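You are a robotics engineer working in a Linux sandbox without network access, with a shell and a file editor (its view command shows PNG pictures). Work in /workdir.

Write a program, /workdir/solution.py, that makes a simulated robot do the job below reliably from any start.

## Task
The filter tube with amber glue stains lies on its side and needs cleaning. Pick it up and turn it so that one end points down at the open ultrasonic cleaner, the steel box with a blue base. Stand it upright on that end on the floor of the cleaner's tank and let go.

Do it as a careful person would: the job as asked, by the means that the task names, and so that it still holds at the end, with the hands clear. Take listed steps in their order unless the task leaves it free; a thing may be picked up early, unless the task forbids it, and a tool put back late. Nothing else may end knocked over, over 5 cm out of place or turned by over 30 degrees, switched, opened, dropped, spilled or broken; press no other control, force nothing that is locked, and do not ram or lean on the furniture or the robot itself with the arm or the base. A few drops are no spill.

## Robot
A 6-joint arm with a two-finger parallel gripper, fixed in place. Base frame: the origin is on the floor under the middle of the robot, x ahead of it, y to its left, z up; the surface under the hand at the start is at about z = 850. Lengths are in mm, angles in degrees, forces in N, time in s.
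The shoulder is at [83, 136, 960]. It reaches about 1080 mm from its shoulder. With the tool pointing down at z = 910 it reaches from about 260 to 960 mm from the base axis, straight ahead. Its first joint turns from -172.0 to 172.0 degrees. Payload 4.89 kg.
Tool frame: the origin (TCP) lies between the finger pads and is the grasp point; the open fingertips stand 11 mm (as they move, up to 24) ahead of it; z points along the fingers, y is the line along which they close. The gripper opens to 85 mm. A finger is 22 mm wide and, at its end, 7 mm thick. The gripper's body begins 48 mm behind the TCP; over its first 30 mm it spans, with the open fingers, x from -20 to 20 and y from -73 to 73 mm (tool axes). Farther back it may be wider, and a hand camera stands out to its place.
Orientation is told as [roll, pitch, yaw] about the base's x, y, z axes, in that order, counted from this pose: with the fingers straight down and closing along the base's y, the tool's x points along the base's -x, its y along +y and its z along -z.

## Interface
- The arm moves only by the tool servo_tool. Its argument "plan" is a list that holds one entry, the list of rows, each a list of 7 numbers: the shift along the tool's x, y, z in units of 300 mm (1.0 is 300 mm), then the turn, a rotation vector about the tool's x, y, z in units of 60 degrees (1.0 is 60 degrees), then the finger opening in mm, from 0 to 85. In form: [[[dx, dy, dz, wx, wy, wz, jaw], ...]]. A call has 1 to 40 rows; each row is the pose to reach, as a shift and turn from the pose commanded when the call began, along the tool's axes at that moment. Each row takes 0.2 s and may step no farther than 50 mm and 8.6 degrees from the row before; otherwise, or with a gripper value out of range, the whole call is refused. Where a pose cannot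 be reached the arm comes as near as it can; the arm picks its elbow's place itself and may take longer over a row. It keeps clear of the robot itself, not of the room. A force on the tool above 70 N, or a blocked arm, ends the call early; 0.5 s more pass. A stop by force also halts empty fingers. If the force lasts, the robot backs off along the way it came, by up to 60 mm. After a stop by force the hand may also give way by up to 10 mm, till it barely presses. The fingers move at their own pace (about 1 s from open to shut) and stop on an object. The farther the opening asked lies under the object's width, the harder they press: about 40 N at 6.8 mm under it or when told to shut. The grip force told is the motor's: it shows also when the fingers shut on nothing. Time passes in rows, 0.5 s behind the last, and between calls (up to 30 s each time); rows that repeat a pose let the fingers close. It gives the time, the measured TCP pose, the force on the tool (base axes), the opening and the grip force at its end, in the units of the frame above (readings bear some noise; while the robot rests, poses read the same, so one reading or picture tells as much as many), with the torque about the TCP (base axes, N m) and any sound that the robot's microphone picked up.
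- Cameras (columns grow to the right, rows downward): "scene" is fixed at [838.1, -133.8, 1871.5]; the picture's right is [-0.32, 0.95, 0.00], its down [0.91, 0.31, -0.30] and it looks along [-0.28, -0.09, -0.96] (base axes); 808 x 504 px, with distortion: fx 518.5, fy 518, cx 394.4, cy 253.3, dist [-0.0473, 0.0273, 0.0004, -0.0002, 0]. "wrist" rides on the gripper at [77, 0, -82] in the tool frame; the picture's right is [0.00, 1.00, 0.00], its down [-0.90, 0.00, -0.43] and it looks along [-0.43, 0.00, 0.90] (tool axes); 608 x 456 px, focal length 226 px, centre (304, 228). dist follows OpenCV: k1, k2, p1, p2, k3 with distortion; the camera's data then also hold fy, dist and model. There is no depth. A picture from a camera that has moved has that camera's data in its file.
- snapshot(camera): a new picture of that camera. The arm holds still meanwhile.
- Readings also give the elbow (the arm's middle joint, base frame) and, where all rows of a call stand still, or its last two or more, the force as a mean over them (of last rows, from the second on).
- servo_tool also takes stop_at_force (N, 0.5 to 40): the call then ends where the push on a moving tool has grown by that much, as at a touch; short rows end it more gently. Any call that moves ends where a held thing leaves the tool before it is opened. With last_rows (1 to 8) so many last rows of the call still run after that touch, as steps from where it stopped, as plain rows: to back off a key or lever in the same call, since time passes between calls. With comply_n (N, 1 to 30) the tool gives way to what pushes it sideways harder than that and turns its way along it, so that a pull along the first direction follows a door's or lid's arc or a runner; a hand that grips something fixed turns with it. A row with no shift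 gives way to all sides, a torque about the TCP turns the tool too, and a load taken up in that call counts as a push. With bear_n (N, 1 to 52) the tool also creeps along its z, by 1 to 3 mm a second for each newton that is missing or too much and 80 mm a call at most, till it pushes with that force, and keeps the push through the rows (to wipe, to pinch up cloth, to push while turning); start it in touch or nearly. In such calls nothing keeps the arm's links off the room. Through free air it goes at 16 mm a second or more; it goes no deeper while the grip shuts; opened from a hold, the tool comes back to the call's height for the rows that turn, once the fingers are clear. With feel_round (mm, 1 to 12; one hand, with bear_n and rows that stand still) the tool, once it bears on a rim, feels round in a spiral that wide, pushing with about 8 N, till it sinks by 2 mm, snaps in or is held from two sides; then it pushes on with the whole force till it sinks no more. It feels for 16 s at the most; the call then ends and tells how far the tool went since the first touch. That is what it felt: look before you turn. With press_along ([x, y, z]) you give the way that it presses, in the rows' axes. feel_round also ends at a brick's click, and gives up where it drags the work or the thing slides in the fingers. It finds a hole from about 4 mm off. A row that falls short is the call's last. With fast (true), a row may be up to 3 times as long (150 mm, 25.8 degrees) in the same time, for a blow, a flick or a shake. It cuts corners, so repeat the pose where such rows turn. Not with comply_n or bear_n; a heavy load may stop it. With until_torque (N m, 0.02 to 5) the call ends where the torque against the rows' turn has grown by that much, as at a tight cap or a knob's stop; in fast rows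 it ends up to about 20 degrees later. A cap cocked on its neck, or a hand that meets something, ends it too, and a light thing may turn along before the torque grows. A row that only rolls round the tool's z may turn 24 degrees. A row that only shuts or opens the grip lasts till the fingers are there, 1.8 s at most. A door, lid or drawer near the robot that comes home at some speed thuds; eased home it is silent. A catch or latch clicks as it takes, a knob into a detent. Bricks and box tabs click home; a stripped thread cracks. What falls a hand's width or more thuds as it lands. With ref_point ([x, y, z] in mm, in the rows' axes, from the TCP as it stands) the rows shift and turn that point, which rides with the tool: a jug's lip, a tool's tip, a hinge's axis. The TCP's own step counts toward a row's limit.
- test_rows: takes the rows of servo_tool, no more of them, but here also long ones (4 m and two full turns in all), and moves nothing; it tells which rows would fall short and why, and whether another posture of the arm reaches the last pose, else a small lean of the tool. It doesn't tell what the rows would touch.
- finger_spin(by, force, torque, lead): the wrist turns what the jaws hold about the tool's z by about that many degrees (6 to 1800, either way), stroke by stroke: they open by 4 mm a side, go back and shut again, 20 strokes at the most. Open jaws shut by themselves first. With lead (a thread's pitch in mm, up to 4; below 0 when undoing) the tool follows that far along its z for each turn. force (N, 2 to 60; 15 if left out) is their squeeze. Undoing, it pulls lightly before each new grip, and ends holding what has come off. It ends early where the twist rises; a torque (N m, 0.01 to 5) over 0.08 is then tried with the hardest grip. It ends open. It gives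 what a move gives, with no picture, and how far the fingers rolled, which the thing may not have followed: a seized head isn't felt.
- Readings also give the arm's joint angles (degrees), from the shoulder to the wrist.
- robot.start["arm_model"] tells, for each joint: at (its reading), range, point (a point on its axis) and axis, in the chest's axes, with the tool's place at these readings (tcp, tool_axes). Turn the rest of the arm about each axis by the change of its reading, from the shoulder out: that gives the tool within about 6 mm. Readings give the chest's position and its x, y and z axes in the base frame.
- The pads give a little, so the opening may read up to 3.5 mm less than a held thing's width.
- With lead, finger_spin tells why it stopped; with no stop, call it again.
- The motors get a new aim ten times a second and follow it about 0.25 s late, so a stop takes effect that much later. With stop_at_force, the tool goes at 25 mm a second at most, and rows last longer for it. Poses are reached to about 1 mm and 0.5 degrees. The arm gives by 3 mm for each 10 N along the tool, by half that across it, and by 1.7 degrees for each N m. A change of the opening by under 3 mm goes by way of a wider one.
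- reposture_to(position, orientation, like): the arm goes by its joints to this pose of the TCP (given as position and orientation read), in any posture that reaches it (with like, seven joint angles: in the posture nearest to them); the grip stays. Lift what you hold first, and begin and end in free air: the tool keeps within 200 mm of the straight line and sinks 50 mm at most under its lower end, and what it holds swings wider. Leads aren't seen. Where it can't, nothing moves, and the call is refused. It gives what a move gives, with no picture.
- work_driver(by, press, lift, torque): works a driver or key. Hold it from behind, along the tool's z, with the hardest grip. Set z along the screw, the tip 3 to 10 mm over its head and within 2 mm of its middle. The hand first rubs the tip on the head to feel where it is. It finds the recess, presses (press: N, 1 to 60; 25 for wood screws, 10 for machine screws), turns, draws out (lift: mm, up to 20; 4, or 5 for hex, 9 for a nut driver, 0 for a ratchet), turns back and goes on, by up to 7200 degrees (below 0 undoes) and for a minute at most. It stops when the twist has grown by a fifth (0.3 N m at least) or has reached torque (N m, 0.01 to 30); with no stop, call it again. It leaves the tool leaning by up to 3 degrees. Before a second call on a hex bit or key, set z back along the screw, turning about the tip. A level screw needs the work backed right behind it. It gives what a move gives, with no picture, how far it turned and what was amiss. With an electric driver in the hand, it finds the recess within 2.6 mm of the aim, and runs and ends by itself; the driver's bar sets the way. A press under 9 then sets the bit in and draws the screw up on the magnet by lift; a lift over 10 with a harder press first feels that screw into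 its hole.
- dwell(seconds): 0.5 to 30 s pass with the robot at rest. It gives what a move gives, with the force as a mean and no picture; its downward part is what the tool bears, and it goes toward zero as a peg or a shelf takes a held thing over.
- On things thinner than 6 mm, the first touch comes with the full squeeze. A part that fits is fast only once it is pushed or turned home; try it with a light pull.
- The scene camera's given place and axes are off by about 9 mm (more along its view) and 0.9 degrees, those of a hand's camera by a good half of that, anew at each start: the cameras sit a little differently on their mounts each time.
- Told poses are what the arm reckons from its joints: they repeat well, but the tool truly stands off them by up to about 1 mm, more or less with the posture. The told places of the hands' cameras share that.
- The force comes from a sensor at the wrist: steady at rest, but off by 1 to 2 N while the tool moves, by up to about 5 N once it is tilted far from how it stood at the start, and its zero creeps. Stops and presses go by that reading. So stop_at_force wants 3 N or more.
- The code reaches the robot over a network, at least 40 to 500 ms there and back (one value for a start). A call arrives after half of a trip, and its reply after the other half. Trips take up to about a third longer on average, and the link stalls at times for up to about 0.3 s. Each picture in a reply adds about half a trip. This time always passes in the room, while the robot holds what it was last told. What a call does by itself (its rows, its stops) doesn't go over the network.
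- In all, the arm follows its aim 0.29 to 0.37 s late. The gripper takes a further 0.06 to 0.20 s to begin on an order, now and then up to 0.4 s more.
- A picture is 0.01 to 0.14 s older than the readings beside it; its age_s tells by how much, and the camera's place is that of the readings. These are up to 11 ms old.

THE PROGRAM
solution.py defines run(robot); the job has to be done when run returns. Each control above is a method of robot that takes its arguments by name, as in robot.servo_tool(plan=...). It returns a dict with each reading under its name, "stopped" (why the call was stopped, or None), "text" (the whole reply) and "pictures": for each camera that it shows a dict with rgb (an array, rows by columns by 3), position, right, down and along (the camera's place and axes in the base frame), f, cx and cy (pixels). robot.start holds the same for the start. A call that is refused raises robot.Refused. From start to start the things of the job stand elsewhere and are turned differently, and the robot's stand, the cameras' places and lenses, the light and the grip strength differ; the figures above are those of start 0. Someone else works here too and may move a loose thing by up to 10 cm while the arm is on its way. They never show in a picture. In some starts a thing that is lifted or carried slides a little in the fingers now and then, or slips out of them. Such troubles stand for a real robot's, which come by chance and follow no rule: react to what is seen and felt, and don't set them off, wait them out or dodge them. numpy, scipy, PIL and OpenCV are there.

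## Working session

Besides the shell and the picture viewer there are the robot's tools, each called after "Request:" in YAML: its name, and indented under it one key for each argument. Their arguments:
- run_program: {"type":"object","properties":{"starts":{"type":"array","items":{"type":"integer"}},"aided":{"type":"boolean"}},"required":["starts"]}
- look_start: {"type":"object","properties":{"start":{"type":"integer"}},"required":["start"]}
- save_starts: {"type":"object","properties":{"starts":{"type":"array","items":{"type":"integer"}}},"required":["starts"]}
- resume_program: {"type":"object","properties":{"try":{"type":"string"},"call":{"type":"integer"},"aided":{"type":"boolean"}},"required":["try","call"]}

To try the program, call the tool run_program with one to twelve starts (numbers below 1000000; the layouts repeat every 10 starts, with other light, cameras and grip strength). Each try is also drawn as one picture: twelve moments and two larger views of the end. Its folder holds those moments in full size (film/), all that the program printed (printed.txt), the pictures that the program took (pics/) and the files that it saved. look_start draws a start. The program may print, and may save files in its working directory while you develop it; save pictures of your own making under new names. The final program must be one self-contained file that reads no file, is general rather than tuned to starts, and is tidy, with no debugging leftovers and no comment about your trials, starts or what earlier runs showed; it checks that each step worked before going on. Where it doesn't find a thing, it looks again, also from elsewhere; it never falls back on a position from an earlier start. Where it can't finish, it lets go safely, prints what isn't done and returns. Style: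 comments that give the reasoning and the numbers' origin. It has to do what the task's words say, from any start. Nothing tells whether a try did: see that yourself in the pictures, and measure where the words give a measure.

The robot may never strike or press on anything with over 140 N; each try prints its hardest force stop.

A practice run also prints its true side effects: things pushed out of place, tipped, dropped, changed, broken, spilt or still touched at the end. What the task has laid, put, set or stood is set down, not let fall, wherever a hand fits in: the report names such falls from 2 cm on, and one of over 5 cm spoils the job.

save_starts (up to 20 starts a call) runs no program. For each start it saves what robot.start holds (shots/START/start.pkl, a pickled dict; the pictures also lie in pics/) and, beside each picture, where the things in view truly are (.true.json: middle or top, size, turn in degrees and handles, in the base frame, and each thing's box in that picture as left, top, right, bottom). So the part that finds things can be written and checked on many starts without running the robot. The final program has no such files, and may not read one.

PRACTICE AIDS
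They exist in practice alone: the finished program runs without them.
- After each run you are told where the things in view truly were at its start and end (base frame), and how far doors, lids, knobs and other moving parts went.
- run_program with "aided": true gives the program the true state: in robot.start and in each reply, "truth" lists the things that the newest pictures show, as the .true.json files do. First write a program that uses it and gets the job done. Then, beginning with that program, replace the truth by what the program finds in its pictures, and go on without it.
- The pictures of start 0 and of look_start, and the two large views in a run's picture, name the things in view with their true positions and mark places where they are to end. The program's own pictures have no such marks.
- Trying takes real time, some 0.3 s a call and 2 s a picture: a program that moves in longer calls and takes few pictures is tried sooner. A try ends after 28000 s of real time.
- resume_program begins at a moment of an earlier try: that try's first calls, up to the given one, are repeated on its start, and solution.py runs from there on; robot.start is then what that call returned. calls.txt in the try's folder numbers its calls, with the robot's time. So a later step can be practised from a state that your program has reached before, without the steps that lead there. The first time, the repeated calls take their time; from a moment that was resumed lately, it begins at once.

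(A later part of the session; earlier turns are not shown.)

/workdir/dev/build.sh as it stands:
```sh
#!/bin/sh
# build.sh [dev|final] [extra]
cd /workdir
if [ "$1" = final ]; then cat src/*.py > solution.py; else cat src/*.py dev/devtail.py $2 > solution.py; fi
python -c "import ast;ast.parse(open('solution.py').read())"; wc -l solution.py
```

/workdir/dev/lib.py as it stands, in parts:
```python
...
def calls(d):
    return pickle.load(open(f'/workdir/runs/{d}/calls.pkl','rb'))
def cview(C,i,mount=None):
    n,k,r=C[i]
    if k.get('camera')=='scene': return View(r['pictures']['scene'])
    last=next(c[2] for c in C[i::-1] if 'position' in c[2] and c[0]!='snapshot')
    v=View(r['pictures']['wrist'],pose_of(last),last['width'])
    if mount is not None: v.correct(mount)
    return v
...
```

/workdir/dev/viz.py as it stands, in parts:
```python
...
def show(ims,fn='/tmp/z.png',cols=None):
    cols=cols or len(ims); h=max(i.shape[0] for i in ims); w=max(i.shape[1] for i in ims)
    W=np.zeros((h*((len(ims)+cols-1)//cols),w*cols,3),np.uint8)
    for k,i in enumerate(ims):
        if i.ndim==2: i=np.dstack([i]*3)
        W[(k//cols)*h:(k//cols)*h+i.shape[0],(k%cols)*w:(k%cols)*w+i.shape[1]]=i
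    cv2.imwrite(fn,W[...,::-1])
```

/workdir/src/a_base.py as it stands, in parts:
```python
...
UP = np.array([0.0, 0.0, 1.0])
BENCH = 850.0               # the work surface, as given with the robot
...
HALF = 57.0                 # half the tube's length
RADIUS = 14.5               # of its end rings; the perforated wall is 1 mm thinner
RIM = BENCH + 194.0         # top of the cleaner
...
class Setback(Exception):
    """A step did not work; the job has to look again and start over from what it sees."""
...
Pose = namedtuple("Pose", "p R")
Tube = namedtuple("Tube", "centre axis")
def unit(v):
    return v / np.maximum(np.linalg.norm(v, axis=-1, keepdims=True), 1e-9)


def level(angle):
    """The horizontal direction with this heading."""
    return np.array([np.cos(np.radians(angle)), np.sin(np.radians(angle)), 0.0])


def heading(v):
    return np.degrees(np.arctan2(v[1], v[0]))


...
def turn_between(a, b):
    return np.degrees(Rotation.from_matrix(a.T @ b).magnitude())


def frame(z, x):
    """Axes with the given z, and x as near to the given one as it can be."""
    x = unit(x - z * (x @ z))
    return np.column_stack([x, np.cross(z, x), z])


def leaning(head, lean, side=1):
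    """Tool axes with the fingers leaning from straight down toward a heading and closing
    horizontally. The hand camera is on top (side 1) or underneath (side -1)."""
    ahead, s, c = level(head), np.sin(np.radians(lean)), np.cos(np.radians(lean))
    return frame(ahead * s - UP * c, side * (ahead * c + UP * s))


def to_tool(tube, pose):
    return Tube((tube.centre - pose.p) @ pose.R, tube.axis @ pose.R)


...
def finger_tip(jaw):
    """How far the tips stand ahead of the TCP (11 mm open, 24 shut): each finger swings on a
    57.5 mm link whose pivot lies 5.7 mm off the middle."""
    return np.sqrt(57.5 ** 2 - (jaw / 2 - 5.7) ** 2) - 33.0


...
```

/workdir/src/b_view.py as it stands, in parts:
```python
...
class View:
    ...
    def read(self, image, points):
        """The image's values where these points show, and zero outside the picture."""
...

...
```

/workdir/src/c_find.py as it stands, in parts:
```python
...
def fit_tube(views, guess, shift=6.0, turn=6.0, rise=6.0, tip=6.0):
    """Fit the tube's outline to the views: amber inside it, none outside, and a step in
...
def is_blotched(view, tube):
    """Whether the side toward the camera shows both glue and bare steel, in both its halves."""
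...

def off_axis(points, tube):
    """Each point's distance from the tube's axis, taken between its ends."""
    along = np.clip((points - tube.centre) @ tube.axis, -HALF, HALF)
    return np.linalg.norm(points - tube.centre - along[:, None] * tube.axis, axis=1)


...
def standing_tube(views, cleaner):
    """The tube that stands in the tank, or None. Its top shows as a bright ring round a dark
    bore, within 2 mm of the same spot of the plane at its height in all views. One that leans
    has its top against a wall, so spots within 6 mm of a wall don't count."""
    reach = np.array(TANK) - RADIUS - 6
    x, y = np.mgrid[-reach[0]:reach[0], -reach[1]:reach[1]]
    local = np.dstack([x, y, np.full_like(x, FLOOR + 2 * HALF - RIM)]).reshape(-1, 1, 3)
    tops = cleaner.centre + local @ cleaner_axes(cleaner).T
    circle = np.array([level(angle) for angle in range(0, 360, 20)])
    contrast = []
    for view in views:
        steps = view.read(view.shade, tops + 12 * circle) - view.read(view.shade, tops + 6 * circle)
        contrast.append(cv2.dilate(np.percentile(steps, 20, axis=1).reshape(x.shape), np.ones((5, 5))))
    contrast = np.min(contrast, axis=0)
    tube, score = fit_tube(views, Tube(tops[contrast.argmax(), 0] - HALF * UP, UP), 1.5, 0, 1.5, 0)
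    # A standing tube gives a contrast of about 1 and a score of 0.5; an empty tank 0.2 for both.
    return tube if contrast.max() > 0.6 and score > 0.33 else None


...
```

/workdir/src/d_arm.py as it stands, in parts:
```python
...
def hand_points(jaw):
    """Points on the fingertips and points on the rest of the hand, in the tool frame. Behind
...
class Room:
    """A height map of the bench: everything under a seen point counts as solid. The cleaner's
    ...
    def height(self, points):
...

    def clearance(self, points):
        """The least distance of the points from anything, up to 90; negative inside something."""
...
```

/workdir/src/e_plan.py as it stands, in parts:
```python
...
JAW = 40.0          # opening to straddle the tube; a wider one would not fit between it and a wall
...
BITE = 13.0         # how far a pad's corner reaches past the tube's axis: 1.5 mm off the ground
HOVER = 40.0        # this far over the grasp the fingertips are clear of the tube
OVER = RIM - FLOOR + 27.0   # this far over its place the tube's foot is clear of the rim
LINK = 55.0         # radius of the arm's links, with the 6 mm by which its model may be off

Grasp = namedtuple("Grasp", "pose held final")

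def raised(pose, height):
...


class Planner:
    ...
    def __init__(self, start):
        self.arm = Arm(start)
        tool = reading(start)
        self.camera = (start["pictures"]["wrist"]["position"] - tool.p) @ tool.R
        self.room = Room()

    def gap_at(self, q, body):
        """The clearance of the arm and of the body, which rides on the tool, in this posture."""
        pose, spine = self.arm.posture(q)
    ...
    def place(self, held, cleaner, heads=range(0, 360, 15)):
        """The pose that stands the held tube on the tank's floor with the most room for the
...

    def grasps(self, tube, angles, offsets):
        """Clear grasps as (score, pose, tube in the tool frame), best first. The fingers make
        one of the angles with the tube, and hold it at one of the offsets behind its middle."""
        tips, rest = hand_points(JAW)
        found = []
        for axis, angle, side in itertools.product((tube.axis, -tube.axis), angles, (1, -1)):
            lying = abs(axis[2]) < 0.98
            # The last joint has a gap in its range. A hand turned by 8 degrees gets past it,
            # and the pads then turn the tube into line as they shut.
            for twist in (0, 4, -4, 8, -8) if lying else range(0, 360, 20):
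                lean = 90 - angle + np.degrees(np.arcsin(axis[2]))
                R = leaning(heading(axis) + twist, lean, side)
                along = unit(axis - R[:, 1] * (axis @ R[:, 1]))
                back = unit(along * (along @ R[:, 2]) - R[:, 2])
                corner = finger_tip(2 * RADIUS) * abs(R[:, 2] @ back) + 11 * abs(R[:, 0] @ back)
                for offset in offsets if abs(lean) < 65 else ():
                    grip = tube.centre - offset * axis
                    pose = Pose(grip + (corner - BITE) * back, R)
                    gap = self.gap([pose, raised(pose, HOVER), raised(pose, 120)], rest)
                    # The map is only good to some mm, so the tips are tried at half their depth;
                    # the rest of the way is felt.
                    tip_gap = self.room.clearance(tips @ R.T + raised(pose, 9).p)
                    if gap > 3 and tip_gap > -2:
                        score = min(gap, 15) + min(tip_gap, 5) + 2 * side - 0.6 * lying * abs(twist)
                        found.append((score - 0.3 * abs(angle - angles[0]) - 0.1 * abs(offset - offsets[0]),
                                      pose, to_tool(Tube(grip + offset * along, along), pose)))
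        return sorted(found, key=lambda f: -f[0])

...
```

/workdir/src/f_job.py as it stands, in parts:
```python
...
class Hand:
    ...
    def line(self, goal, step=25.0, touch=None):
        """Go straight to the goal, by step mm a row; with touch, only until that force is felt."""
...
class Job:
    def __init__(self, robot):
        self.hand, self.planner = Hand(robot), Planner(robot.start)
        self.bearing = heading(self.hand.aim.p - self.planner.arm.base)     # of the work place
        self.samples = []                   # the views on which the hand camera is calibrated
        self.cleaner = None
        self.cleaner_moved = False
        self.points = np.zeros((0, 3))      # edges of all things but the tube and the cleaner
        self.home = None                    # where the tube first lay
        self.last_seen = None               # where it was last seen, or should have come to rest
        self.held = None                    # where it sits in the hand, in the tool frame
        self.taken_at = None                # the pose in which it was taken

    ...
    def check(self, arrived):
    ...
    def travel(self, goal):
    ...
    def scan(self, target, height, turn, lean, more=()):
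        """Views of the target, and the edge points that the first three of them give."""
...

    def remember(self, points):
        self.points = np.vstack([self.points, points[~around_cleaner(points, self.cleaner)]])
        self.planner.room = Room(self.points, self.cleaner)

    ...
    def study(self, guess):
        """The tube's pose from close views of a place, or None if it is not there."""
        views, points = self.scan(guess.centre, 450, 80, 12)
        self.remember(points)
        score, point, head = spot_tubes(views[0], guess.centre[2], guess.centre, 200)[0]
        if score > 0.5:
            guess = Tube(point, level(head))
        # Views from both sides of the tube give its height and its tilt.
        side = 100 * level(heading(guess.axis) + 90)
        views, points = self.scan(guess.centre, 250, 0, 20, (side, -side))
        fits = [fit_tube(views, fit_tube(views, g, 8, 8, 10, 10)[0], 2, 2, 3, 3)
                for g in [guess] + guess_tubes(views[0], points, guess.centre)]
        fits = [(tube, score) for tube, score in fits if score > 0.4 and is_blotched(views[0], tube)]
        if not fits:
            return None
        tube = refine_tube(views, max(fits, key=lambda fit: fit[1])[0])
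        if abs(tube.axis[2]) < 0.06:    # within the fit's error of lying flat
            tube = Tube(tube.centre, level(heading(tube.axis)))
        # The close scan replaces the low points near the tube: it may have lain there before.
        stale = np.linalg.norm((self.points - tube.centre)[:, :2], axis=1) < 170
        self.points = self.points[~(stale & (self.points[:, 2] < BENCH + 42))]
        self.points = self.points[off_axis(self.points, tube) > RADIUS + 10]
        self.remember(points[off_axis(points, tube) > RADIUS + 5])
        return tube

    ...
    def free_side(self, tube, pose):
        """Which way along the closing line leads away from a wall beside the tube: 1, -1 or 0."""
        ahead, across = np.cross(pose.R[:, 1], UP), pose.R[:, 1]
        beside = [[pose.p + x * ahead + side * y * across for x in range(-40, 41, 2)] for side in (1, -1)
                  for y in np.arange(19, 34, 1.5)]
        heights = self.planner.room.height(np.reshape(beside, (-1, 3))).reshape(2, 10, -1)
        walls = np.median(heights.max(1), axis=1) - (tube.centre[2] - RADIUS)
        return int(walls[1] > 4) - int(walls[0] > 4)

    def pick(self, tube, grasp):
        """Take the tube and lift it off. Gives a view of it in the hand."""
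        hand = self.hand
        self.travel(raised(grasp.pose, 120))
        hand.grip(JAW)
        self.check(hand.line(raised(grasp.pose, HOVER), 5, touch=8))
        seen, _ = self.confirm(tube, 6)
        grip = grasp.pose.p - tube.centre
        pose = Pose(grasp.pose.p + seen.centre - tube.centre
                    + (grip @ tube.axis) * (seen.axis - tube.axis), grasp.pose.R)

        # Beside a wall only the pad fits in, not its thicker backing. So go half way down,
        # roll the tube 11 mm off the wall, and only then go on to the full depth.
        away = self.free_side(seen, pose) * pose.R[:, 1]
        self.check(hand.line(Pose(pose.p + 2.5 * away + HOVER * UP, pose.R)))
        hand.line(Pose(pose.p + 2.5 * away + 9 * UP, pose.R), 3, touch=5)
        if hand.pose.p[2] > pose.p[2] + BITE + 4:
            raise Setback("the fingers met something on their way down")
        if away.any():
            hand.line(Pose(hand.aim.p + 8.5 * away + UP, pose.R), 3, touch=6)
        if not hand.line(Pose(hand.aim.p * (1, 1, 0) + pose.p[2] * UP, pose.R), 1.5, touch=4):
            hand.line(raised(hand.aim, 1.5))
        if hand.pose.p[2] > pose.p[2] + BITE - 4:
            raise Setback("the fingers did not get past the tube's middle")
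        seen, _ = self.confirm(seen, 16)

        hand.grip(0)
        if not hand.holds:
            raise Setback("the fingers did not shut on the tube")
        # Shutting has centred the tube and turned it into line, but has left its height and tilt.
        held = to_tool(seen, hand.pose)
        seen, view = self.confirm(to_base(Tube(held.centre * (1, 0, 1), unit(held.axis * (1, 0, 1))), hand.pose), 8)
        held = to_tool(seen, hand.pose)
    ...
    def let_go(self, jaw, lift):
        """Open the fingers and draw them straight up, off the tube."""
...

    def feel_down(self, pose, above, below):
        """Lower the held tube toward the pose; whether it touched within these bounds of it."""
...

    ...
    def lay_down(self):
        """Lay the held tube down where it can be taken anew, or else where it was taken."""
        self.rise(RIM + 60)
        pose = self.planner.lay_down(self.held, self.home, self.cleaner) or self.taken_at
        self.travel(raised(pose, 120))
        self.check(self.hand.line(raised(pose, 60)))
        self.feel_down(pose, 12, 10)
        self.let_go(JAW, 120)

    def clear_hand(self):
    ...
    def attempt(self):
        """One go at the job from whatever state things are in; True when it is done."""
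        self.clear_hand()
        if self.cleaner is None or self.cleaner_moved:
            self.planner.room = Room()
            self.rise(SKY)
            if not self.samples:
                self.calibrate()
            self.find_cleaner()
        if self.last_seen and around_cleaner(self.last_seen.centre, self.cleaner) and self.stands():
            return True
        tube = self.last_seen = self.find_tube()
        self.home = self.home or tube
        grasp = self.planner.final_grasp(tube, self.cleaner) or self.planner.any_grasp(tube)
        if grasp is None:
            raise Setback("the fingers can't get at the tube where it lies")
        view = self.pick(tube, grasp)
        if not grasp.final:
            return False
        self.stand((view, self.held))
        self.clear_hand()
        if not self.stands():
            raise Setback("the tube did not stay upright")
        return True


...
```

View /tmp/z.png

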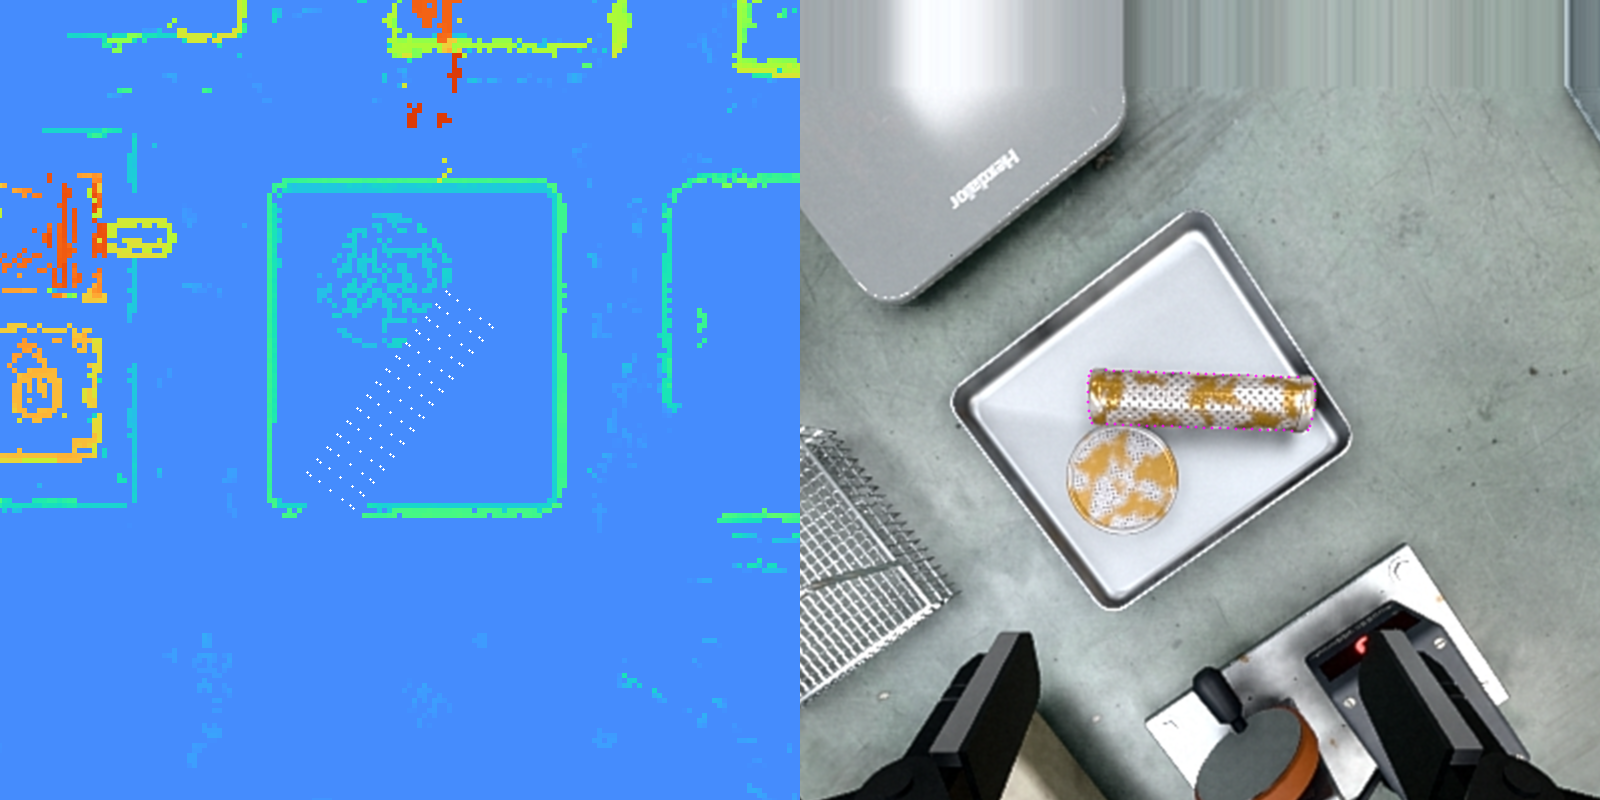

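```bash
cd /workdir && python - <<'EOF'
def sub(fn, old, new):
    s=open(fn).read(); assert s.count(old)==1,(fn,old,s.count(old)); open(fn,'w').write(s.replace(old,new))
f='src/e_plan.py'
s=open(f).read()
i=s.index('    def grasps(self')
s=s[:i]+'''    def grasps(self, tube, angles, offsets, rolls):
        """Clear grasps, best first. The fingers make one of the angles with the tube, hold it
        at one of the offsets behind its middle, and may be rolled round it to reach farther."""
        tips, rest = hand_points(JAW)
        # The last joint has a gap in its range. A hand twisted by 8 degrees gets past it, and
        # the pads then turn the tube into line as they shut.
        lying = abs(tube.axis[2]) < 0.98
        twists = (0, 4, -4, 8, -8) if lying else range(0, 360, 20)
        found = []
        for axis, angle, side, twist, roll in itertools.product(
                (tube.axis, -tube.axis), angles, (1, -1), twists, rolls):
            lean = 90 - angle + np.degrees(np.arcsin(axis[2]))
            R = about(axis, roll) @ leaning(heading(axis) + twist, lean, side)
            along = unit(axis - R[:, 1] * (axis @ R[:, 1]))
            back = unit(along * (along @ R[:, 2]) - R[:, 2])
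            corner = finger_tip(2 * RADIUS) * abs(R[:, 2] @ back) + 11 * abs(R[:, 0] @ back)
            # A rolled hand has one finger lower than the other, and so can't go as deep.
            bite = BITE - (JAW / 2 + 7.5) * abs(R[2, 1])
            for offset in offsets if abs(lean) < 65 else ():
                grip = tube.centre - offset * axis
                pose = Pose(grip + (corner - bite) * back, R)
                if any(np.linalg.norm(pose.p - p) < 12 and turn_between(R, Q) < 20 for p, Q in self.blocked):
                    continue
                gap = self.gap([pose, raised(pose, HOVER), raised(pose, APPROACH)], rest)
                # The map is only good to some mm, so the tips are tried 9 mm higher; the rest
                # of the way is felt.
                tip_gap = self.room.clearance(tips @ R.T + raised(pose, 9).p) if gap > 3 else -np.inf
                if tip_gap > -2:
                    score = (min(gap, 15) + min(tip_gap, 5) + 2 * side + 1.5 * bite - 0.6 * lying * abs(twist)
                             - 0.3 * abs(angle - angles[0]) - 0.1 * abs(offset - offsets[0]))
                    found.append(Grasp(score, pose, to_tool(Tube(grip + offset * along, along), pose), bite))
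        return sorted(found, key=lambda grasp: -grasp.score)

    def final_grasp(self, tube, cleaner):
        """A grasp with which the tube can be stood in the tank, or None. Its top will stand only
        16 mm above the rim, so it is held near that end, by fingers that come from the side."""
        gaps, best = {}, (-np.inf, None)
        for grasp in self.grasps(tube, (58, 54, 62, 66, 48), (42, 46), (0, 5, -5)):
            if grasp.score + 10 <= best[0]:
                break
            kind = tuple(np.round(grasp.held.centre))
            if kind not in gaps:
                gaps[kind] = self.place(grasp.held, cleaner, cleaner.yaw + np.arange(0, 360, 15))[1]
            if gaps[kind] > 3:
                best = max(best, (grasp.score + min(gaps[kind], 10), grasp), key=lambda b: b[0])
        return best[1]

    def any_grasp(self, tube):
        """A grasp that serves to move the tube to a better place, or None."""
        for rolls in ((0,), (8, -8), (16, -16)):
            for grasp in self.grasps(tube, (90, 75, 60, 40, 20), (0, 20, 35, 45), rolls):
                return grasp
        return None

    def lay_down(self, held, home, cleaner):
        """A pose that lays the held tube on clear ground near where it first lay, such that it
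        can be taken up for the tank from there; None if there is none."""
        tips, rest = hand_points(JAW)
        spots = [np.array([x, y, 0.0]) for x in range(-150, 151, 15) for y in range(-150, 151, 15)]
        tried = 0
        for spot, turn in sorted(itertools.product(spots, range(-90, 90, 15)),
                                 key=lambda c: np.linalg.norm(c[0]) + 1.5 * abs(c[1])):
            tube = Tube(home.centre + spot, level(heading(home.axis) + turn))
            # The ground has to be clear beside the tube too, for the fingers.
            ahead, aside = np.mgrid[-HALF - 3:HALF + 4:2.5, -28:29:2.5].reshape(2, -1, 1)
            ground = self.room.height(tube.centre + ahead * tube.axis + aside * np.cross(UP, tube.axis))
            if np.percentile(ground, 99) > tube.centre[2] - RADIUS + 3:
                continue
            for roll, sign in itertools.product((0, 8, -8, 16, -16), (1, -1)):
                R = about(tube.axis, roll) @ frame(sign * tube.axis, -UP) @ frame(held.axis, UP).T
                pose = Pose(tube.centre - R @ held.centre, R)
                lowest = (tips @ R.T + pose.p)[:, 2].min() - tube.centre[2]
                if (roll == 0 or lowest > -RADIUS) and self.gap([pose, raised(pose, APPROACH)], rest) > 5:
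                    tried += 1
                    if tried > 8 or self.final_grasp(tube, cleaner) is not None:
                        return pose
                    break
        return None
'''
open(f,'w').write(s)
sub(f,'Grasp = namedtuple("Grasp", "pose held final")','Grasp = namedtuple("Grasp", "score pose held bite")     # held: the tube in the tool frame')
sub(f,'''OVER = RIM''','''APPROACH = 80.0     # from this far over the grasp the hand goes down straight and slowly
OVER = RIM''')
sub(f,'''        self.room = Room()

''','''        self.room = Room()
        self.blocked = []       # grasp poses that the fingers could not get down to

''')
sub('src/a_base.py','''def frame(z, x):''','''def about(axis, angle):
    return Rotation.from_rotvec(angle * axis, degrees=True).as_matrix()


def frame(z, x):''')
f='src/c_find.py'
sub(f,"contrast = np.min(contrast, axis=0)\n    tube, score = fit_tube(views, Tube(tops[contrast.argmax(), 0] - HALF * UP, UP), 1.5, 0, 1.5, 0)",
 "contrast = cv2.blur(np.min(contrast, axis=0), (3, 3))\n    tube, score = fit_tube(views, Tube(tops[contrast.argmax(), 0] - HALF * UP, UP), 0, 0, 0, 0)")
sub(f,"score > 0.33 else","score > 0.3 else")
sub(f,'''def off_axis(''','''def underside(tube):
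    """The height of the tube's lowest point."""
    return tube.centre[2] - HALF * abs(tube.axis[2]) - RADIUS * np.hypot(*tube.axis[:2])


def off_axis(''')
f='src/f_job.py'
sub(f,'''        views, points = self.scan(guess.centre, 450, 80, 12)
        self.remember(points)
''','''        self.turn = -self.turn
        views, points = self.scan(guess.centre, 450, self.turn, 12)
        self.forget(guess.centre, 250, np.inf)
        self.remember(points)
''')
sub(f,'''        self.cleaner = None
        self.cleaner_moved''','''        self.turn = -80.0                   # each new survey is made from the other side
        self.cleaner = None
        self.cleaner_moved''')
sub(f,'''    def remember(self, points):''','''    def forget(self, middle, reach, height):
        """Drop the points around a place, up to this height, for those of a newer scan."""
        near = np.linalg.norm((self.points - middle)[:, :2], axis=1) < reach
        self.points = self.points[~near | (self.points[:, 2] > height)]

    def remember(self, points):''')
sub(f,'''        # The close scan replaces the low points near the tube: it may have lain there before.
        stale = np.linalg.norm((self.points - tube.centre)[:, :2], axis=1) < 170
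        self.points = self.points[~(stale & (self.points[:, 2] < BENCH + 42))]
''','''        self.forget(tube.centre, 150, BENCH + 42)
''')
sub(f,'''        fits = [(tube, score) for tube, score in fits if score > 0.4 and is_blotched(views[0], tube)]
''','''        fits = [(tube, score) for tube, score in fits
                if score > 0.45 and underside(tube) > BENCH - 10 and is_blotched(views[0], tube)]
''')
sub(f,'self.travel(raised(grasp.pose, 120))','self.travel(raised(grasp.pose, APPROACH))')
sub(f,"away = self.free_side(seen, pose) * pose.R[:, 1]","away = self.free_side(seen, pose) * level(heading(pose.R[:, 1]))")
sub(f,"ahead, across = np.cross(pose.R[:, 1], UP), pose.R[:, 1]","ahead, across = level(heading(pose.R[:, 1]) - 90), level(heading(pose.R[:, 1]))")
sub(f,'''        if hand.pose.p[2] > pose.p[2] + BITE + 4:
            raise Setback("the fingers met something on their way down")
        if away.any():
            hand.line(Pose(hand.aim.p + 8.5 * away + UP, pose.R), 3, touch=6)
        if not hand.line(Pose(hand.aim.p * (1, 1, 0) + pose.p[2] * UP, pose.R), 1.5, touch=4):
            hand.line(raised(hand.aim, 1.5))
        if hand.pose.p[2] > pose.p[2] + BITE - 4:
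            raise Setback("the fingers did not get past the tube's middle")
''','''        if away.any() and hand.pose.p[2] < pose.p[2] + BITE + 4:
            hand.line(Pose(hand.aim.p + 8.5 * away + UP, pose.R), 3, touch=6)
        if not hand.line(Pose(hand.aim.p * (1, 1, 0) + pose.p[2] * UP, pose.R), 1.5, touch=4):
            hand.line(raised(hand.aim, 1.5))
        if hand.pose.p[2] > pose.p[2] + grasp.bite - 3:
            self.planner.blocked.append(grasp.pose)
            raise Setback("the fingers did not get past the tube's middle")
''')
sub(f,'''        self.travel(raised(pose, 120))
        self.check(self.hand.line(raised(pose, 60)))
        self.feel_down(pose, 12, 10)
        self.let_go(JAW, 120)
''','''        self.travel(raised(pose, APPROACH))
        self.feel_down(pose, 12, 10)
        self.let_go(JAW, APPROACH)
''')
sub(f,'''        grasp = self.planner.final_grasp(tube, self.cleaner) or self.planner.any_grasp(tube)
        if grasp is None:
            raise Setback("the fingers can't get at the tube where it lies")
        view = self.pick(tube, grasp)
        if not grasp.final:
            return False
''','''        final = self.planner.final_grasp(tube, self.cleaner)
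        grasp = final or self.planner.any_grasp(tube)
        if grasp is None:
            raise Setback("the fingers can't get at the tube where it lies")
        view = self.pick(tube, grasp)
        if final is None:
            return False        # the next go begins by laying it down in a better place
''')
EOF
dev/build.sh dev
```

```text
1349 solution.py
```

Request:
run_program:
  starts: [5,6,7,8,9]
  aided: true

```text
start 5: the program ran to its end; ended at 155 s after 66 calls; force stops 0; side effects: none; picture: runs/010_start5/film.png
truly, at the start (base frame, mm): used filter screen middle [491.0, -506.0, 868.0], turned 45.0 degrees; pulse counter plug middle [324.0, -182.0, 950.0], turned 45.0 degrees; counter zero key middle [380.0, -349.0, 912.0], slid to -0.0 (shut 0.0, open 2.0); encoder wheel crank middle [455.0, -314.0, 914.0], turned to 0.0 degrees (shut 0.0, open 360.0); coil tester plug middle [423.0, -83.0, 950.0], turned 45.0 degrees; pulse counter cord middle [324.0, -237.0, 867.0]; coil tester cord middle [459.0, -126.0, 865.0]; coil tester middle [573.0, -191.0, 888.0], turned 45.0 degrees
truly, at the end (base frame, mm): used filter screen middle [793.0, -20.0, 1003.0], turned -27.0 degrees; cleaner lid middle [687.0, 4.0, 1132.0], turned to 105.0 degrees (shut 0.0, open 105.0); ultrasonic cleaner middle [794.0, -22.0, 947.0], turned 76.0 degrees; coil test key middle [615.0, -177.0, 900.0], slid to -0.0 (shut 0.0, open 2.0); cleaner timer dial middle [878.0, -96.0, 892.0], turned to 0.0 degrees (shut 0.0, open 180.0); coil tester middle [573.0, -191.0, 888.0], turned 45.0 degrees; coil tester plug middle [423.0, -83.0, 950.0], turned 45.0 degrees
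truly, parts that move: counter zero key slides from 0 (shut) to 2 (open) mm: -0 at the start, -0 to -0 on the way, -0 at the end; encoder wheel crank turns from 0 (shut) to 360 (open) degrees: 0 at the start, 0 to 0 on the way, 0 at the end; cleaner lid turns from 0 (shut) to 105 (open) degrees: 105 at the start, 105 to 105 on the way, 105 at the end; coil test key slides from 0 (shut) to 2 (open) mm: -0 at the start, -0 to -0 on the way, -0 at the end; gauge plunger slides from 0 (shut) to 25 (open) mm: -0 at the start, -0 to -0 on the way, -0 at the end; cleaner timer dial turns from 0 (shut) to 180 (open) degrees: 0 at the start, 0 to 0 on the way, 0 at the end; nozzle case lid turns from 0 (shut) to 170 (open) degrees: -0 at the start, -0 to -0 on the way, -0 at the end; needle case lid turns from 0 (shut) to 170 (open) degrees: -0 at the start, -0 to -0 on the way, -0 at the end
Done: the tube stands upright on the floor of the cleaner's tank.

start 6: the program ran to its end; ended at 930 s after 515 calls; force stops 0; side effects: none; picture: runs/010_start6/film.png
truly, at the start (base frame, mm): used filter screen middle [805.0, 39.0, 868.0], turned 90.0 degrees; pulse counter plug middle [458.0, 150.0, 950.0], turned 90.0 degrees; coil tester plug middle [458.0, 290.0, 950.0], turned 90.0 degrees; counter zero key middle [615.0, 72.0, 912.0], slid to -0.0 (shut 0.0, open 2.0); encoder wheel crank middle [643.0, 150.0, 914.0], turned to 0.0 degrees (shut 0.0, open 360.0); pulse counter cord middle [496.0, 112.0, 867.0]; coil tester cord middle [514.0, 285.0, 865.0]
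truly, at the end (base frame, mm): used filter screen middle [805.0, 39.0, 868.0], turned 90.0 degrees; cleaner lid middle [765.0, 709.0, 1132.0], turned to 104.9 degrees (shut 0.0, open 105.0); ultrasonic cleaner plug middle [458.0, 620.0, 950.0], turned 90.0 degrees; ultrasonic cleaner middle [676.0, 643.0, 947.0], turned -53.0 degrees; cleaner timer dial middle [565.0, 625.0, 892.0], turned to 0.0 degrees (shut 0.0, open 180.0); ultrasonic cleaner cord middle [583.0, 692.0, 891.0]; coil test key middle [660.0, 360.0, 900.0], slid to -0.0 (shut 0.0, open 2.0)
truly, parts that move: counter zero key slides from 0 (shut) to 2 (open) mm: -0 at the start, -0 to -0 on the way, -0 at the end; encoder wheel crank turns from 0 (shut) to 360 (open) degrees: 0 at the start, 0 to 0 on the way, 0 at the end; coil test key slides from 0 (shut) to 2 (open) mm: -0 at the start, -0 to -0 on the way, -0 at the end; cleaner start key slides from 0 (shut) to 2 (open) mm: -0 at the start, -0 to -0 on the way, -0 at the end; cleaner timer dial turns from 0 (shut) to 180 (open) degrees: 0 at the start, 0 to 0 on the way, 0 at the end; cleaner lid turns from 0 (shut) to 105 (open) degrees: 104.9 at the start, 104.9 to 104.9 on the way, 104.9 at the end
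Setback: the cleaner was not found.
Setback: the cleaner was not found.
Setback: the cleaner was not found.
Setback: the cleaner was not found.
Setback: the cleaner was not found.
Setback: the cleaner was not found.
Setback: the cleaner was not found.
Setback: the cleaner was not found.
Setback: the cleaner was not found.
Not done: the tube does not stand in the cleaner's tank.

start 7: the program ran to its end; ended at 130 s after 63 calls; force stops 0; side effects: none; picture: runs/010_start7/film.png
truly, at the start (base frame, mm): used filter screen middle [561.0, -506.0, 868.0], turned 45.0 degrees; coil tester plug middle [493.0, -83.0, 950.0], turned 45.0 degrees; pulse counter plug middle [394.0, -182.0, 950.0], turned 45.0 degrees; cleaner lid middle [707.0, 35.0, 1132.0], turned to 105.0 degrees (shut 0.0, open 105.0); encoder wheel crank middle [526.0, -314.0, 914.0], turned to 0.0 degrees (shut 0.0, open 360.0); coil tester cord middle [529.0, -126.0, 865.0]; coil test key middle [686.0, -177.0, 900.0], slid to -0.0 (shut 0.0, open 2.0); coil tester middle [643.0, -191.0, 888.0], turned 45.0 degrees; counter zero key middle [450.0, -349.0, 912.0], slid to -0.0 (shut 0.0, open 2.0); pulse counter cord middle [394.0, -237.0, 867.0]; ultrasonic cleaner middle [779.0, -49.0, 947.0], turned 41.0 degrees; cleaner timer dial middle [804.0, -158.0, 892.0], turned to 0.0 degrees (shut 0.0, open 180.0); ultrasonic cleaner cord middle [695.0, 78.0, 866.0]; used strainer disc middle [614.0, -433.0, 855.0], turned 45.0 degrees; ultrasonic cleaner plug middle [727.0, 150.0, 950.0], turned 45.0 degrees; wire basket middle [785.0, -347.0, 897.0], turned 45.0 degrees
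truly, at the end (base frame, mm): used filter screen middle [775.0, -49.0, 1003.0], turned -65.0 degrees; cleaner lid middle [707.0, 35.0, 1132.0], turned to 105.0 degrees (shut 0.0, open 105.0); ultrasonic cleaner middle [779.0, -49.0, 947.0], turned 41.0 degrees; coil test key middle [686.0, -177.0, 900.0], slid to -0.0 (shut 0.0, open 2.0); coil tester plug middle [493.0, -83.0, 950.0], turned 45.0 degrees; cleaner timer dial middle [804.0, -158.0, 892.0], turned to 0.0 degrees (shut 0.0, open 180.0); coil tester middle [643.0, -191.0, 888.0], turned 45.0 degrees; encoder wheel crank middle [526.0, -314.0, 914.0], turned to 0.0 degrees (shut 0.0, open 360.0); cleaner start key middle [884.0, -70.0, 894.0], slid to -0.0 (shut 0.0, open 2.0); pulse counter plug middle [394.0, -182.0, 950.0], turned 45.0 degrees
truly, parts that move: cleaner lid turns from 0 (shut) to 105 (open) degrees: 105 at the start, 105 to 105 on the way, 105 at the end; encoder wheel crank turns from 0 (shut) to 360 (open) degrees: 0 at the start, 0 to 0 on the way, 0 at the end; coil test key slides from 0 (shut) to 2 (open) mm: -0 at the start, -0 to -0 on the way, -0 at the end; counter zero key slides from 0 (shut) to 2 (open) mm: -0 at the start, -0 to -0 on the way, -0 at the end; cleaner timer dial turns from 0 (shut) to 180 (open) degrees: 0 at the start, 0 to 0 on the way, 0 at the end; cleaner start key slides from 0 (shut) to 2 (open) mm: -0 at the start, -0 to -0 on the way, -0 at the end; nozzle case lid turns from 0 (shut) to 170 (open) degrees: -0 at the start, -0 to -0 on the way, -0 at the end; needle case lid turns from 0 (shut) to 170 (open) degrees: -0 at the start, -0 to -0 on the way, -0 at the end
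Done: the tube stands upright on the floor of the cleaner's tank.

start 8: the program ran to its end; ended at 129 s after 62 calls; force stops 0; side effects: none; picture: runs/010_start8/film.png
truly, at the start (base frame, mm): used filter screen middle [705.0, -61.0, 868.0], turned 90.0 degrees; pulse counter plug middle [358.0, 50.0, 950.0], turned 90.0 degrees; encoder wheel crank middle [543.0, 50.0, 914.0], turned to 0.0 degrees (shut 0.0, open 360.0); coil tester plug middle [358.0, 190.0, 950.0], turned 90.0 degrees; counter zero key middle [515.0, -28.0, 912.0], slid to -0.0 (shut 0.0, open 2.0); pulse counter cord middle [396.0, 12.0, 867.0]; coil tester cord middle [413.0, 185.0, 865.0]; coil tester middle [540.0, 220.0, 888.0], turned 90.0 degrees; coil test key middle [560.0, 260.0, 900.0], slid to -0.0 (shut 0.0, open 2.0)
truly, at the end (base frame, mm): used filter screen middle [569.0, 552.0, 1003.0], turned -174.0 degrees; cleaner lid middle [462.0, 573.0, 1132.0], turned to 105.0 degrees (shut 0.0, open 105.0); ultrasonic cleaner middle [571.0, 553.0, 947.0], turned 80.0 degrees; cleaner timer dial middle [659.0, 484.0, 892.0], turned to 0.0 degrees (shut 0.0, open 180.0); coil test key middle [560.0, 260.0, 900.0], slid to -0.0 (shut 0.0, open 2.0); air pump knob middle [920.0, 565.0, 1042.0], slid to -0.0 (shut 0.0, open 60.0); cleaner start key middle [666.0, 603.0, 894.0], slid to -0.0 (shut 0.0, open 2.0)
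truly, parts that move: encoder wheel crank turns from 0 (shut) to 360 (open) degrees: 0 at the start, 0 to 0 on the way, 0 at the end; counter zero key slides from 0 (shut) to 2 (open) mm: -0 at the start, -0 to -0 on the way, -0 at the end; coil test key slides from 0 (shut) to 2 (open) mm: -0 at the start, -0 to -0 on the way, -0 at the end; cleaner lid turns from 0 (shut) to 105 (open) degrees: 105 at the start, 105 to 105 on the way, 105 at the end; gauge plunger slides from 0 (shut) to 25 (open) mm: -0 at the start, -0 to -0 on the way, -0 at the end; cleaner timer dial turns from 0 (shut) to 180 (open) degrees: 0 at the start, 0 to 0 on the way, 0 at the end; cleaner start key slides from 0 (shut) to 2 (open) mm: -0 at the start, -0 to -0 on the way, -0 at the end; nozzle case lid turns from 0 (shut) to 170 (open) degrees: -0 at the start, -0 to -0 on the way, -0 at the end
Done: the tube stands upright on the floor of the cleaner's tank.

start 9: the program ran to its end; ended at 178 s after 86 calls; force stops 0; side effects: none; picture: runs/010_start9/film.png
truly, at the start (base frame, mm): used filter screen middle [754.0, 385.0, 868.0], turned 135.0 degrees; cleaner lid middle [295.0, 551.0, 1134.0], turned to 100.0 degrees (shut 0.0, open 105.0); coil tester plug middle [331.0, 317.0, 950.0], turned 135.0 degrees; ultrasonic cleaner plug middle [98.0, 550.0, 950.0], turned 135.0 degrees; pulse counter plug middle [430.0, 218.0, 950.0], turned 135.0 degrees; coil tester cord middle [374.0, 353.0, 865.0]; coil test key middle [424.0, 509.0, 900.0], slid to -0.0 (shut 0.0, open 2.0); ultrasonic cleaner middle [248.0, 643.0, 947.0], turned -153.0 degrees; ultrasonic cleaner cord middle [217.0, 552.0, 868.0]; coil tester middle [438.0, 467.0, 888.0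], turned 135.0 degrees; encoder wheel crank middle [561.0, 349.0, 914.0], turned to 0.0 degrees (shut 0.0, open 360.0); pulse counter cord middle [484.0, 218.0, 867.0]
truly, at the end (base frame, mm): used filter screen middle [236.0, 657.0, 1003.0], turned 128.0 degrees; cleaner lid middle [295.0, 551.0, 1134.0], turned to 100.1 degrees (shut 0.0, open 105.0); ultrasonic cleaner middle [248.0, 643.0, 947.0], turned -153.0 degrees; coil tester plug middle [331.0, 317.0, 950.0], turned 135.0 degrees; coil test key middle [424.0, 509.0, 900.0], slid to -0.0 (shut 0.0, open 2.0); ultrasonic cleaner plug middle [98.0, 550.0, 950.0], turned 135.0 degrees; coil tester middle [438.0, 467.0, 888.0], turned 135.0 degrees; ultrasonic cleaner cord middle [217.0, 552.0, 868.0]
truly, parts that move: cleaner lid turns from 0 (shut) to 105 (open) degrees: 100 at the start, 100 to 100.1 on the way, 100.1 at the end; coil test key slides from 0 (shut) to 2 (open) mm: -0 at the start, -0 to -0 on the way, -0 at the end; encoder wheel crank turns from 0 (shut) to 360 (open) degrees: 0 at the start, 0 to 0 on the way, 0 at the end; counter zero key slides from 0 (shut) to 2 (open) mm: -0 at the start, -0 to -0 on the way, -0 at the end; nozzle case lid turns from 0 (shut) to 170 (open) degrees: -0 at the start, -0 to -0 on the way, -0 at the end; needle case lid turns from 0 (shut) to 170 (open) degrees: -0 at the start, -0 to -0 on the way, -0 at the end; nozzle case lid turns from 0 (shut) to 170 (open) degrees: -0 at the start, -0 to -0 on the way, -0 at the end; nozzle case lid turns from 0 (shut) to 170 (open) degrees: -0 at the start, -0 to -0 on the way, -0 at the end
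Setback: the tube is not where it was.
Done: the tube stands upright on the floor of the cleaner's tank.
```

```bash
cd /workdir && grep -v 'route ->' runs/010_start6/log.txt | sed -n '1,75p' | cut -c1-200
```

```text
1 t1.8 n2 [483.3, 103.2, 1247.9] F[-0.5, 0.1, -0.1] T[0.01, -0.06, 0.01] w85.2 q[-4, -8, 82, 73, 89, -4] mean force: [-0.1, 0.17, -0.2]
2 t3.0 n2 [483.4, 103.2, 1267.6] F[0.0, 0.2, 0.4] T[-0.02, 0.02, 0.0] w85.2 q[-4, -7, 78, 70, 89, -4] 
3 snap scene ([805.0, 39.0, 868.0], 90.0, 90)
  spot_tubes -> ((0.71, [785.1  32.4 864.5], 0), (0.44, [774.59 128.27 864.5 ], 70), (0.22, [ 865.96 -467.26  864.5 ], 100), (0.21, [951.06 401.71 864.5 ], 30)) [0.5s]
  spot_cleaners -> ((0.80, [ 673.37  631.32 1041.  ], 128), (0.44, [ 752.1  175.9 1041. ], 0), (0.44, [ 576.1  179.9 1041. ], 0), (0.43, [ 968.1  307.9 1041. ], 0)) [0.5s]
4 t6.7 n9 [627.1, 285.2, 1286.0] F[-0.4, -0.3, -0.1] T[0.06, -0.07, 0.01] w85.2 q[16, 35, 17, 44, 94, -27] 
5 snap wrist ([805.0, 39.0, 868.0], 90.0, 90)
6 t11.2 n18 [444.3, 415.5, 1270.6] F[-0.3, -2.7, 0.1] T[0.4, -0.09, 0.18] w85.2 q[45, 16, 55, 65, 119, -77] 
7 snap wrist ([805.0, 39.0, 868.0], 90.0, 90)
8 t20.1 n40 [382.6, 156.6, 1255.1] F[0.7, -0.1, 0.9] T[-0.02, 0.16, 0.0] w85.2 q[-2, -32, 102, 89, 81, 102] 
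9 t23.1 n11 [366.0, 137.7, 1230.9] F[0.9, 0.0, 0.0] T[-0.02, 0.11, 0.01] w85.2 q[-14, -43, 113, 94, 72, 145] 
10 snap wrist ([805.0, 39.0, 868.0], 90.0, 90)
11 t26.8 n14 [625.3, 12.6, 1270.3] F[0.6, 2.6, 0.0] T[-0.34, 0.14, 0.02] w85.2 q[-22, 18, 49, 48, 66, 48] 
12 snap wrist ([805.0, 39.0, 868.0], 90.0, 90)
  calibrate -> [-0.54 -4.08 -1.93 -0.16  0.6   0.55] [0.5s]
13 snap scene ([805.0, 39.0, 868.0], 90.0, 90)
  spot_cleaners -> ((0.80, [ 673.37  631.32 1041.  ], 128), (0.44, [ 576.1  179.9 1041. ], 0), (0.44, [ 752.1  175.9 1041. ], 0), (0.43, [ 968.1  307.9 1041. ], 0)) [0.5s]
14 t33.1 n22 [607.8, 564.1, 1262.5] F[1.0, 0.4, 0.4] T[-0.06, 0.18, 0.0] w85.2 q[35, 38, 24, 77, 87, 169] 
15 snap wrist ([805.0, 39.0, 868.0], 90.0, 90)
16 t34.5 n3 [577.2, 532.4, 1262.4] F[0.5, 0.4, 0.1] T[-0.05, 0.08, -0.03] w85.2 q[34, 28, 41, 84, 87, 169] 
17 snap wrist ([805.0, 39.0, 868.0], 90.0, 90)
18 t36.0 n3 [575.5, 595.8, 1262.2] F[0.8, 0.3, 1.2] T[-0.09, 0.15, 0.0] w85.2 q[38, 39, 23, 77, 88, 173] 
19 snap wrist ([805.0, 39.0, 868.0], 90.0, 90)
  calibrate -> [ 0.8  -4.53  0.78 -0.11  0.63 -0.05] [0.2s]
  edge_points -> arr(6636, 3) [1.7s]
  spot_cleaners -> ((0.94, [ 677.55  642.2  1041.  ], 128), (0.45, [ 819.13  719.92 1041.  ], 36), (0.44, [ 915.37  577.32 1041.  ], 0), (0.38, [ 545.25  545.65 1041.  ], 36)) [0.0s]
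  fit_cleaner -> (C[ 673.3  641.2 1044. ] 126.6, 0.73) [0.1s]
  turn_to_lid -> None [0.0s]
20 t42.7 n19 [577.3, 126.0, 1271.1] F[0.2, 0.3, 0.5] T[-0.05, 0.06, 0.0] w85.2 q[-2, -3, 79, 90, 85, 163] 
21 snap wrist ([805.0, 39.0, 868.0], 90.0, 90)
  spot_cleaners -> ((0.43, [ 722.7   128.93 1041.  ], 88), (0.41, [ 586.7   145.33 1041.  ], 176), (0.29, [ 720.47   64.97 1041.  ], 88), (0.27, [ 583.25  390.4  1041.  ], 92)) [0.2s]
22 snap scene ([805.0, 39.0, 868.0], 90.0, 90)
  spot_cleaners -> ((0.80, [ 673.37  631.32 1041.  ], 128), (0.44, [ 752.1  175.9 1041. ], 0), (0.44, [ 576.1  179.9 1041. ], 0), (0.43, [ 968.1  307.9 1041. ], 0)) [0.5s]
23 t48.0 n18 [607.6, 564.8, 1262.0] F[0.9, 0.5, 1.1] T[-0.08, 0.17, -0.01] w85.2 q[35, 38, 24, 77, 87, 169] 
24 snap wrist ([805.0, 39.0, 868.0], 90.0, 90)
25 t49.4 n3 [576.7, 532.2, 1262.0] F[1.4, 0.7, 0.7] T[-0.13, 0.23, 0.02] w85.2 q[34, 28, 41, 84, 87, 169] 
26 snap wrist ([805.0, 39.0, 868.0], 90.0, 90)
27 t50.9 n3 [575.6, 596.1, 1261.8] F[0.8, 0.0, 1.2] T[-0.03, 0.18, 0.0] w85.2 q[38, 39, 23, 77, 88, 173] 
28 snap wrist ([805.0, 39.0, 868.0], 90.0, 90)
  calibrate -> [ 0.72 -4.87  1.   -0.13  0.64 -0.04] [0.3s]
  edge_points -> arr(6588, 3) [1.9s]
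  spot_cleaners -> ((0.95, [ 671.94  642.89 1041.  ], 128), (0.45, [ 819.13  719.92 1041.  ], 36), (0.45, [ 915.37  577.32 1041.  ], 0), (0.40, [ 545.25  545.65 1041.  ], 36)) [0.0s]
  fit_cleaner -> (C[ 673.3  641.3 1044. ] 126.6, 0.71) [0.1s]
  turn_to_lid -> None [0.0s]
29 t61.1 n37 [555.6, -192.9, 1271.2] F[0.2, -0.7, 0.5] T[0.14, 0.04, 0.02] w85.2 q[-38, -3, 79, 90, 85, 163] 
30 snap wrist ([805.0, 39.0, 868.0], 90.0, 90)
  spot_cleaners -> ((0.49, [ 714.12    2.43 1041.  ], 88), (0.36, [ 612.44   30.27 1041.  ], 92), (0.32, [ 633.64  111.06 1041.  ], 92), (0.28, [ 433.77 -104.03 1041.  ], 0)) [0.2s]
31 snap scene ([805.0, 39.0, 868.0], 90.0, 90)
  spot_cleaners -> ((0.80, [ 673.37  631.32 1041.  ], 128), (0.45, [ 752.1  175.9 1041. ], 0), (0.44, [ 576.1  179.9 1041. ], 0), (0.43, [ 968.1  307.9 1041. ], 0)) [0.5s]
32 t69.9 n36 [608.2, 564.6, 1262.5] F[0.2, 0.6, 0.0] T[-0.08, 0.04, -0.03] w85.2 q[35, 39, 22, 76, 87, 169] 
33 snap wrist ([805.0, 39.0, 868.0], 90.0, 90)
34 t71.4 n3 [576.8, 532.3, 1262.5] F[0.6, 0.6, 0.8] T[-0.09, 0.13, -0.03] w85.2 q[34, 28, 40, 83, 86, 169] 
35 snap wrist ([805.0, 39.0, 868.0], 90.0, 90)
36 t72.8 n3 [576.1, 596.0, 1262.4] F[0.7, 0.3, 0.7] T[-0.04, 0.14, -0.01] w85.2 q[38, 39, 22, 76, 88, 173] 
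37 snap wrist ([805.0, 39.0, 868.0], 90.0, 90)
  calibrate -> [ 0.77 -4.96  1.05 -0.14  0.64 -0.05] [0.4s]
  edge_points -> arr(6749, 3) [1.6s]
  spot_cleaners -> ((0.95, [ 671.94  642.89 1041.  ], 128), (0.45, [ 819.13  719.92 1041.  ], 36), (0.44, [ 915.37  577.32 1041.  ], 0), (0.38, [ 545.25  545.65 1041.  ], 36)) [0.0s]
  fit_cleaner -> (C[ 673.3  641.4 1044. ] 126.5, 0.70) [0.1s]
  turn_to_lid -> None [0.0s]
38 t77.9 n10 [411.0, 399.7, 1271.2] F[0.5, 0.8, 0.6] T[-0.12, 0.1, -0.02] w85.2 q[32, -3, 79, 90, 85, 163] 
39 snap wrist ([805.0, 39.0, 868.0], 90.0, 90)
  spot_cleaners -> ((0.35, [ 691.05  201.12 1041.  ], 88), (0.34, [ 596.09  232.46 1041.  ], 88), (0.32, [ 528.95  360.35 1041.  ], 0), (0.32, [ 693.29  265.08 1041.  ], 88)) [0.1s]
40 snap scene ([805.0, 39.0, 868.0], 90.0, 90)
  spot_cleaners -> ((0.81, [ 673.37  631.32 1041.  ], 128), (0.46, [ 576.1  179.9 1041. ], 0), (0.45, [ 752.1  175.9 1041. ], 0), (0.43, [ 968.1  307.9 1041. ], 0)) [0.5s]
41 t81.5 n10 [608.0, 564.6, 1262.1] F[0.9, 0.7, 0.8] T[-0.12, 0.14, -0.01] w85.2 q[35, 38, 24, 77, 87, 169] 
42 snap wrist ([805.0, 39.0, 868.0], 90.0, 90)
43 t82.9 n3 [576.1, 532.1, 1262.2] F[0.6, 0.4, 0.1] T[-0.06, 0.11, -0.03] w85.2 q[34, 28, 41, 84, 87, 168] 
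44 snap wrist ([805.0, 39.0, 868.0], 90.0, 90)
45 t84.4 n3 [575.4, 596.0, 1262.3] F[0.8, 0.1, 0.6] T[-0.03, 0.15, 0.01] w85.2 q[38, 39, 23, 77, 88, 172] 
46 snap wrist ([805.0, 39.0, 868.0], 90.0, 90)
  calibrate -> [ 0.82 -5.    1.11 -0.14  0.63 -0.06] [0.4s]
  edge_points -> arr(6766, 3) [1.5s]
  spot_cleaners -> ((0.94, [ 677.55  642.2  1041.  ], 128), (0.45, [ 915.37  577.32 1041.  ], 0), (0.45, [ 819.13  719.92 1041.  ], 36), (0.38, [ 864.46  363.88 1041.  ], 84)) [0.0s]
  fit_cleaner -> (C[ 673.4  641.2 1044. ] 126.6, 0.72) [0.1s]
```

```bash
cd /workdir/dev && cat > t20.py <<'EOF'
from lib import *
C=calls('010_start6'); I=[i for i,c in enumerate(C) if c[0]=='snapshot'][:16]
ims=[]
for i in I:
    im=cv2.resize(cview(C,i).rgb,(480,340),interpolation=cv2.INTER_AREA); cv2.putText(im,str(i),(5,20),0,.7,(255,0,255),2); ims.append(im)
show(ims,cols=4)
EOF
python t20.py
```

```text
(no output)
```

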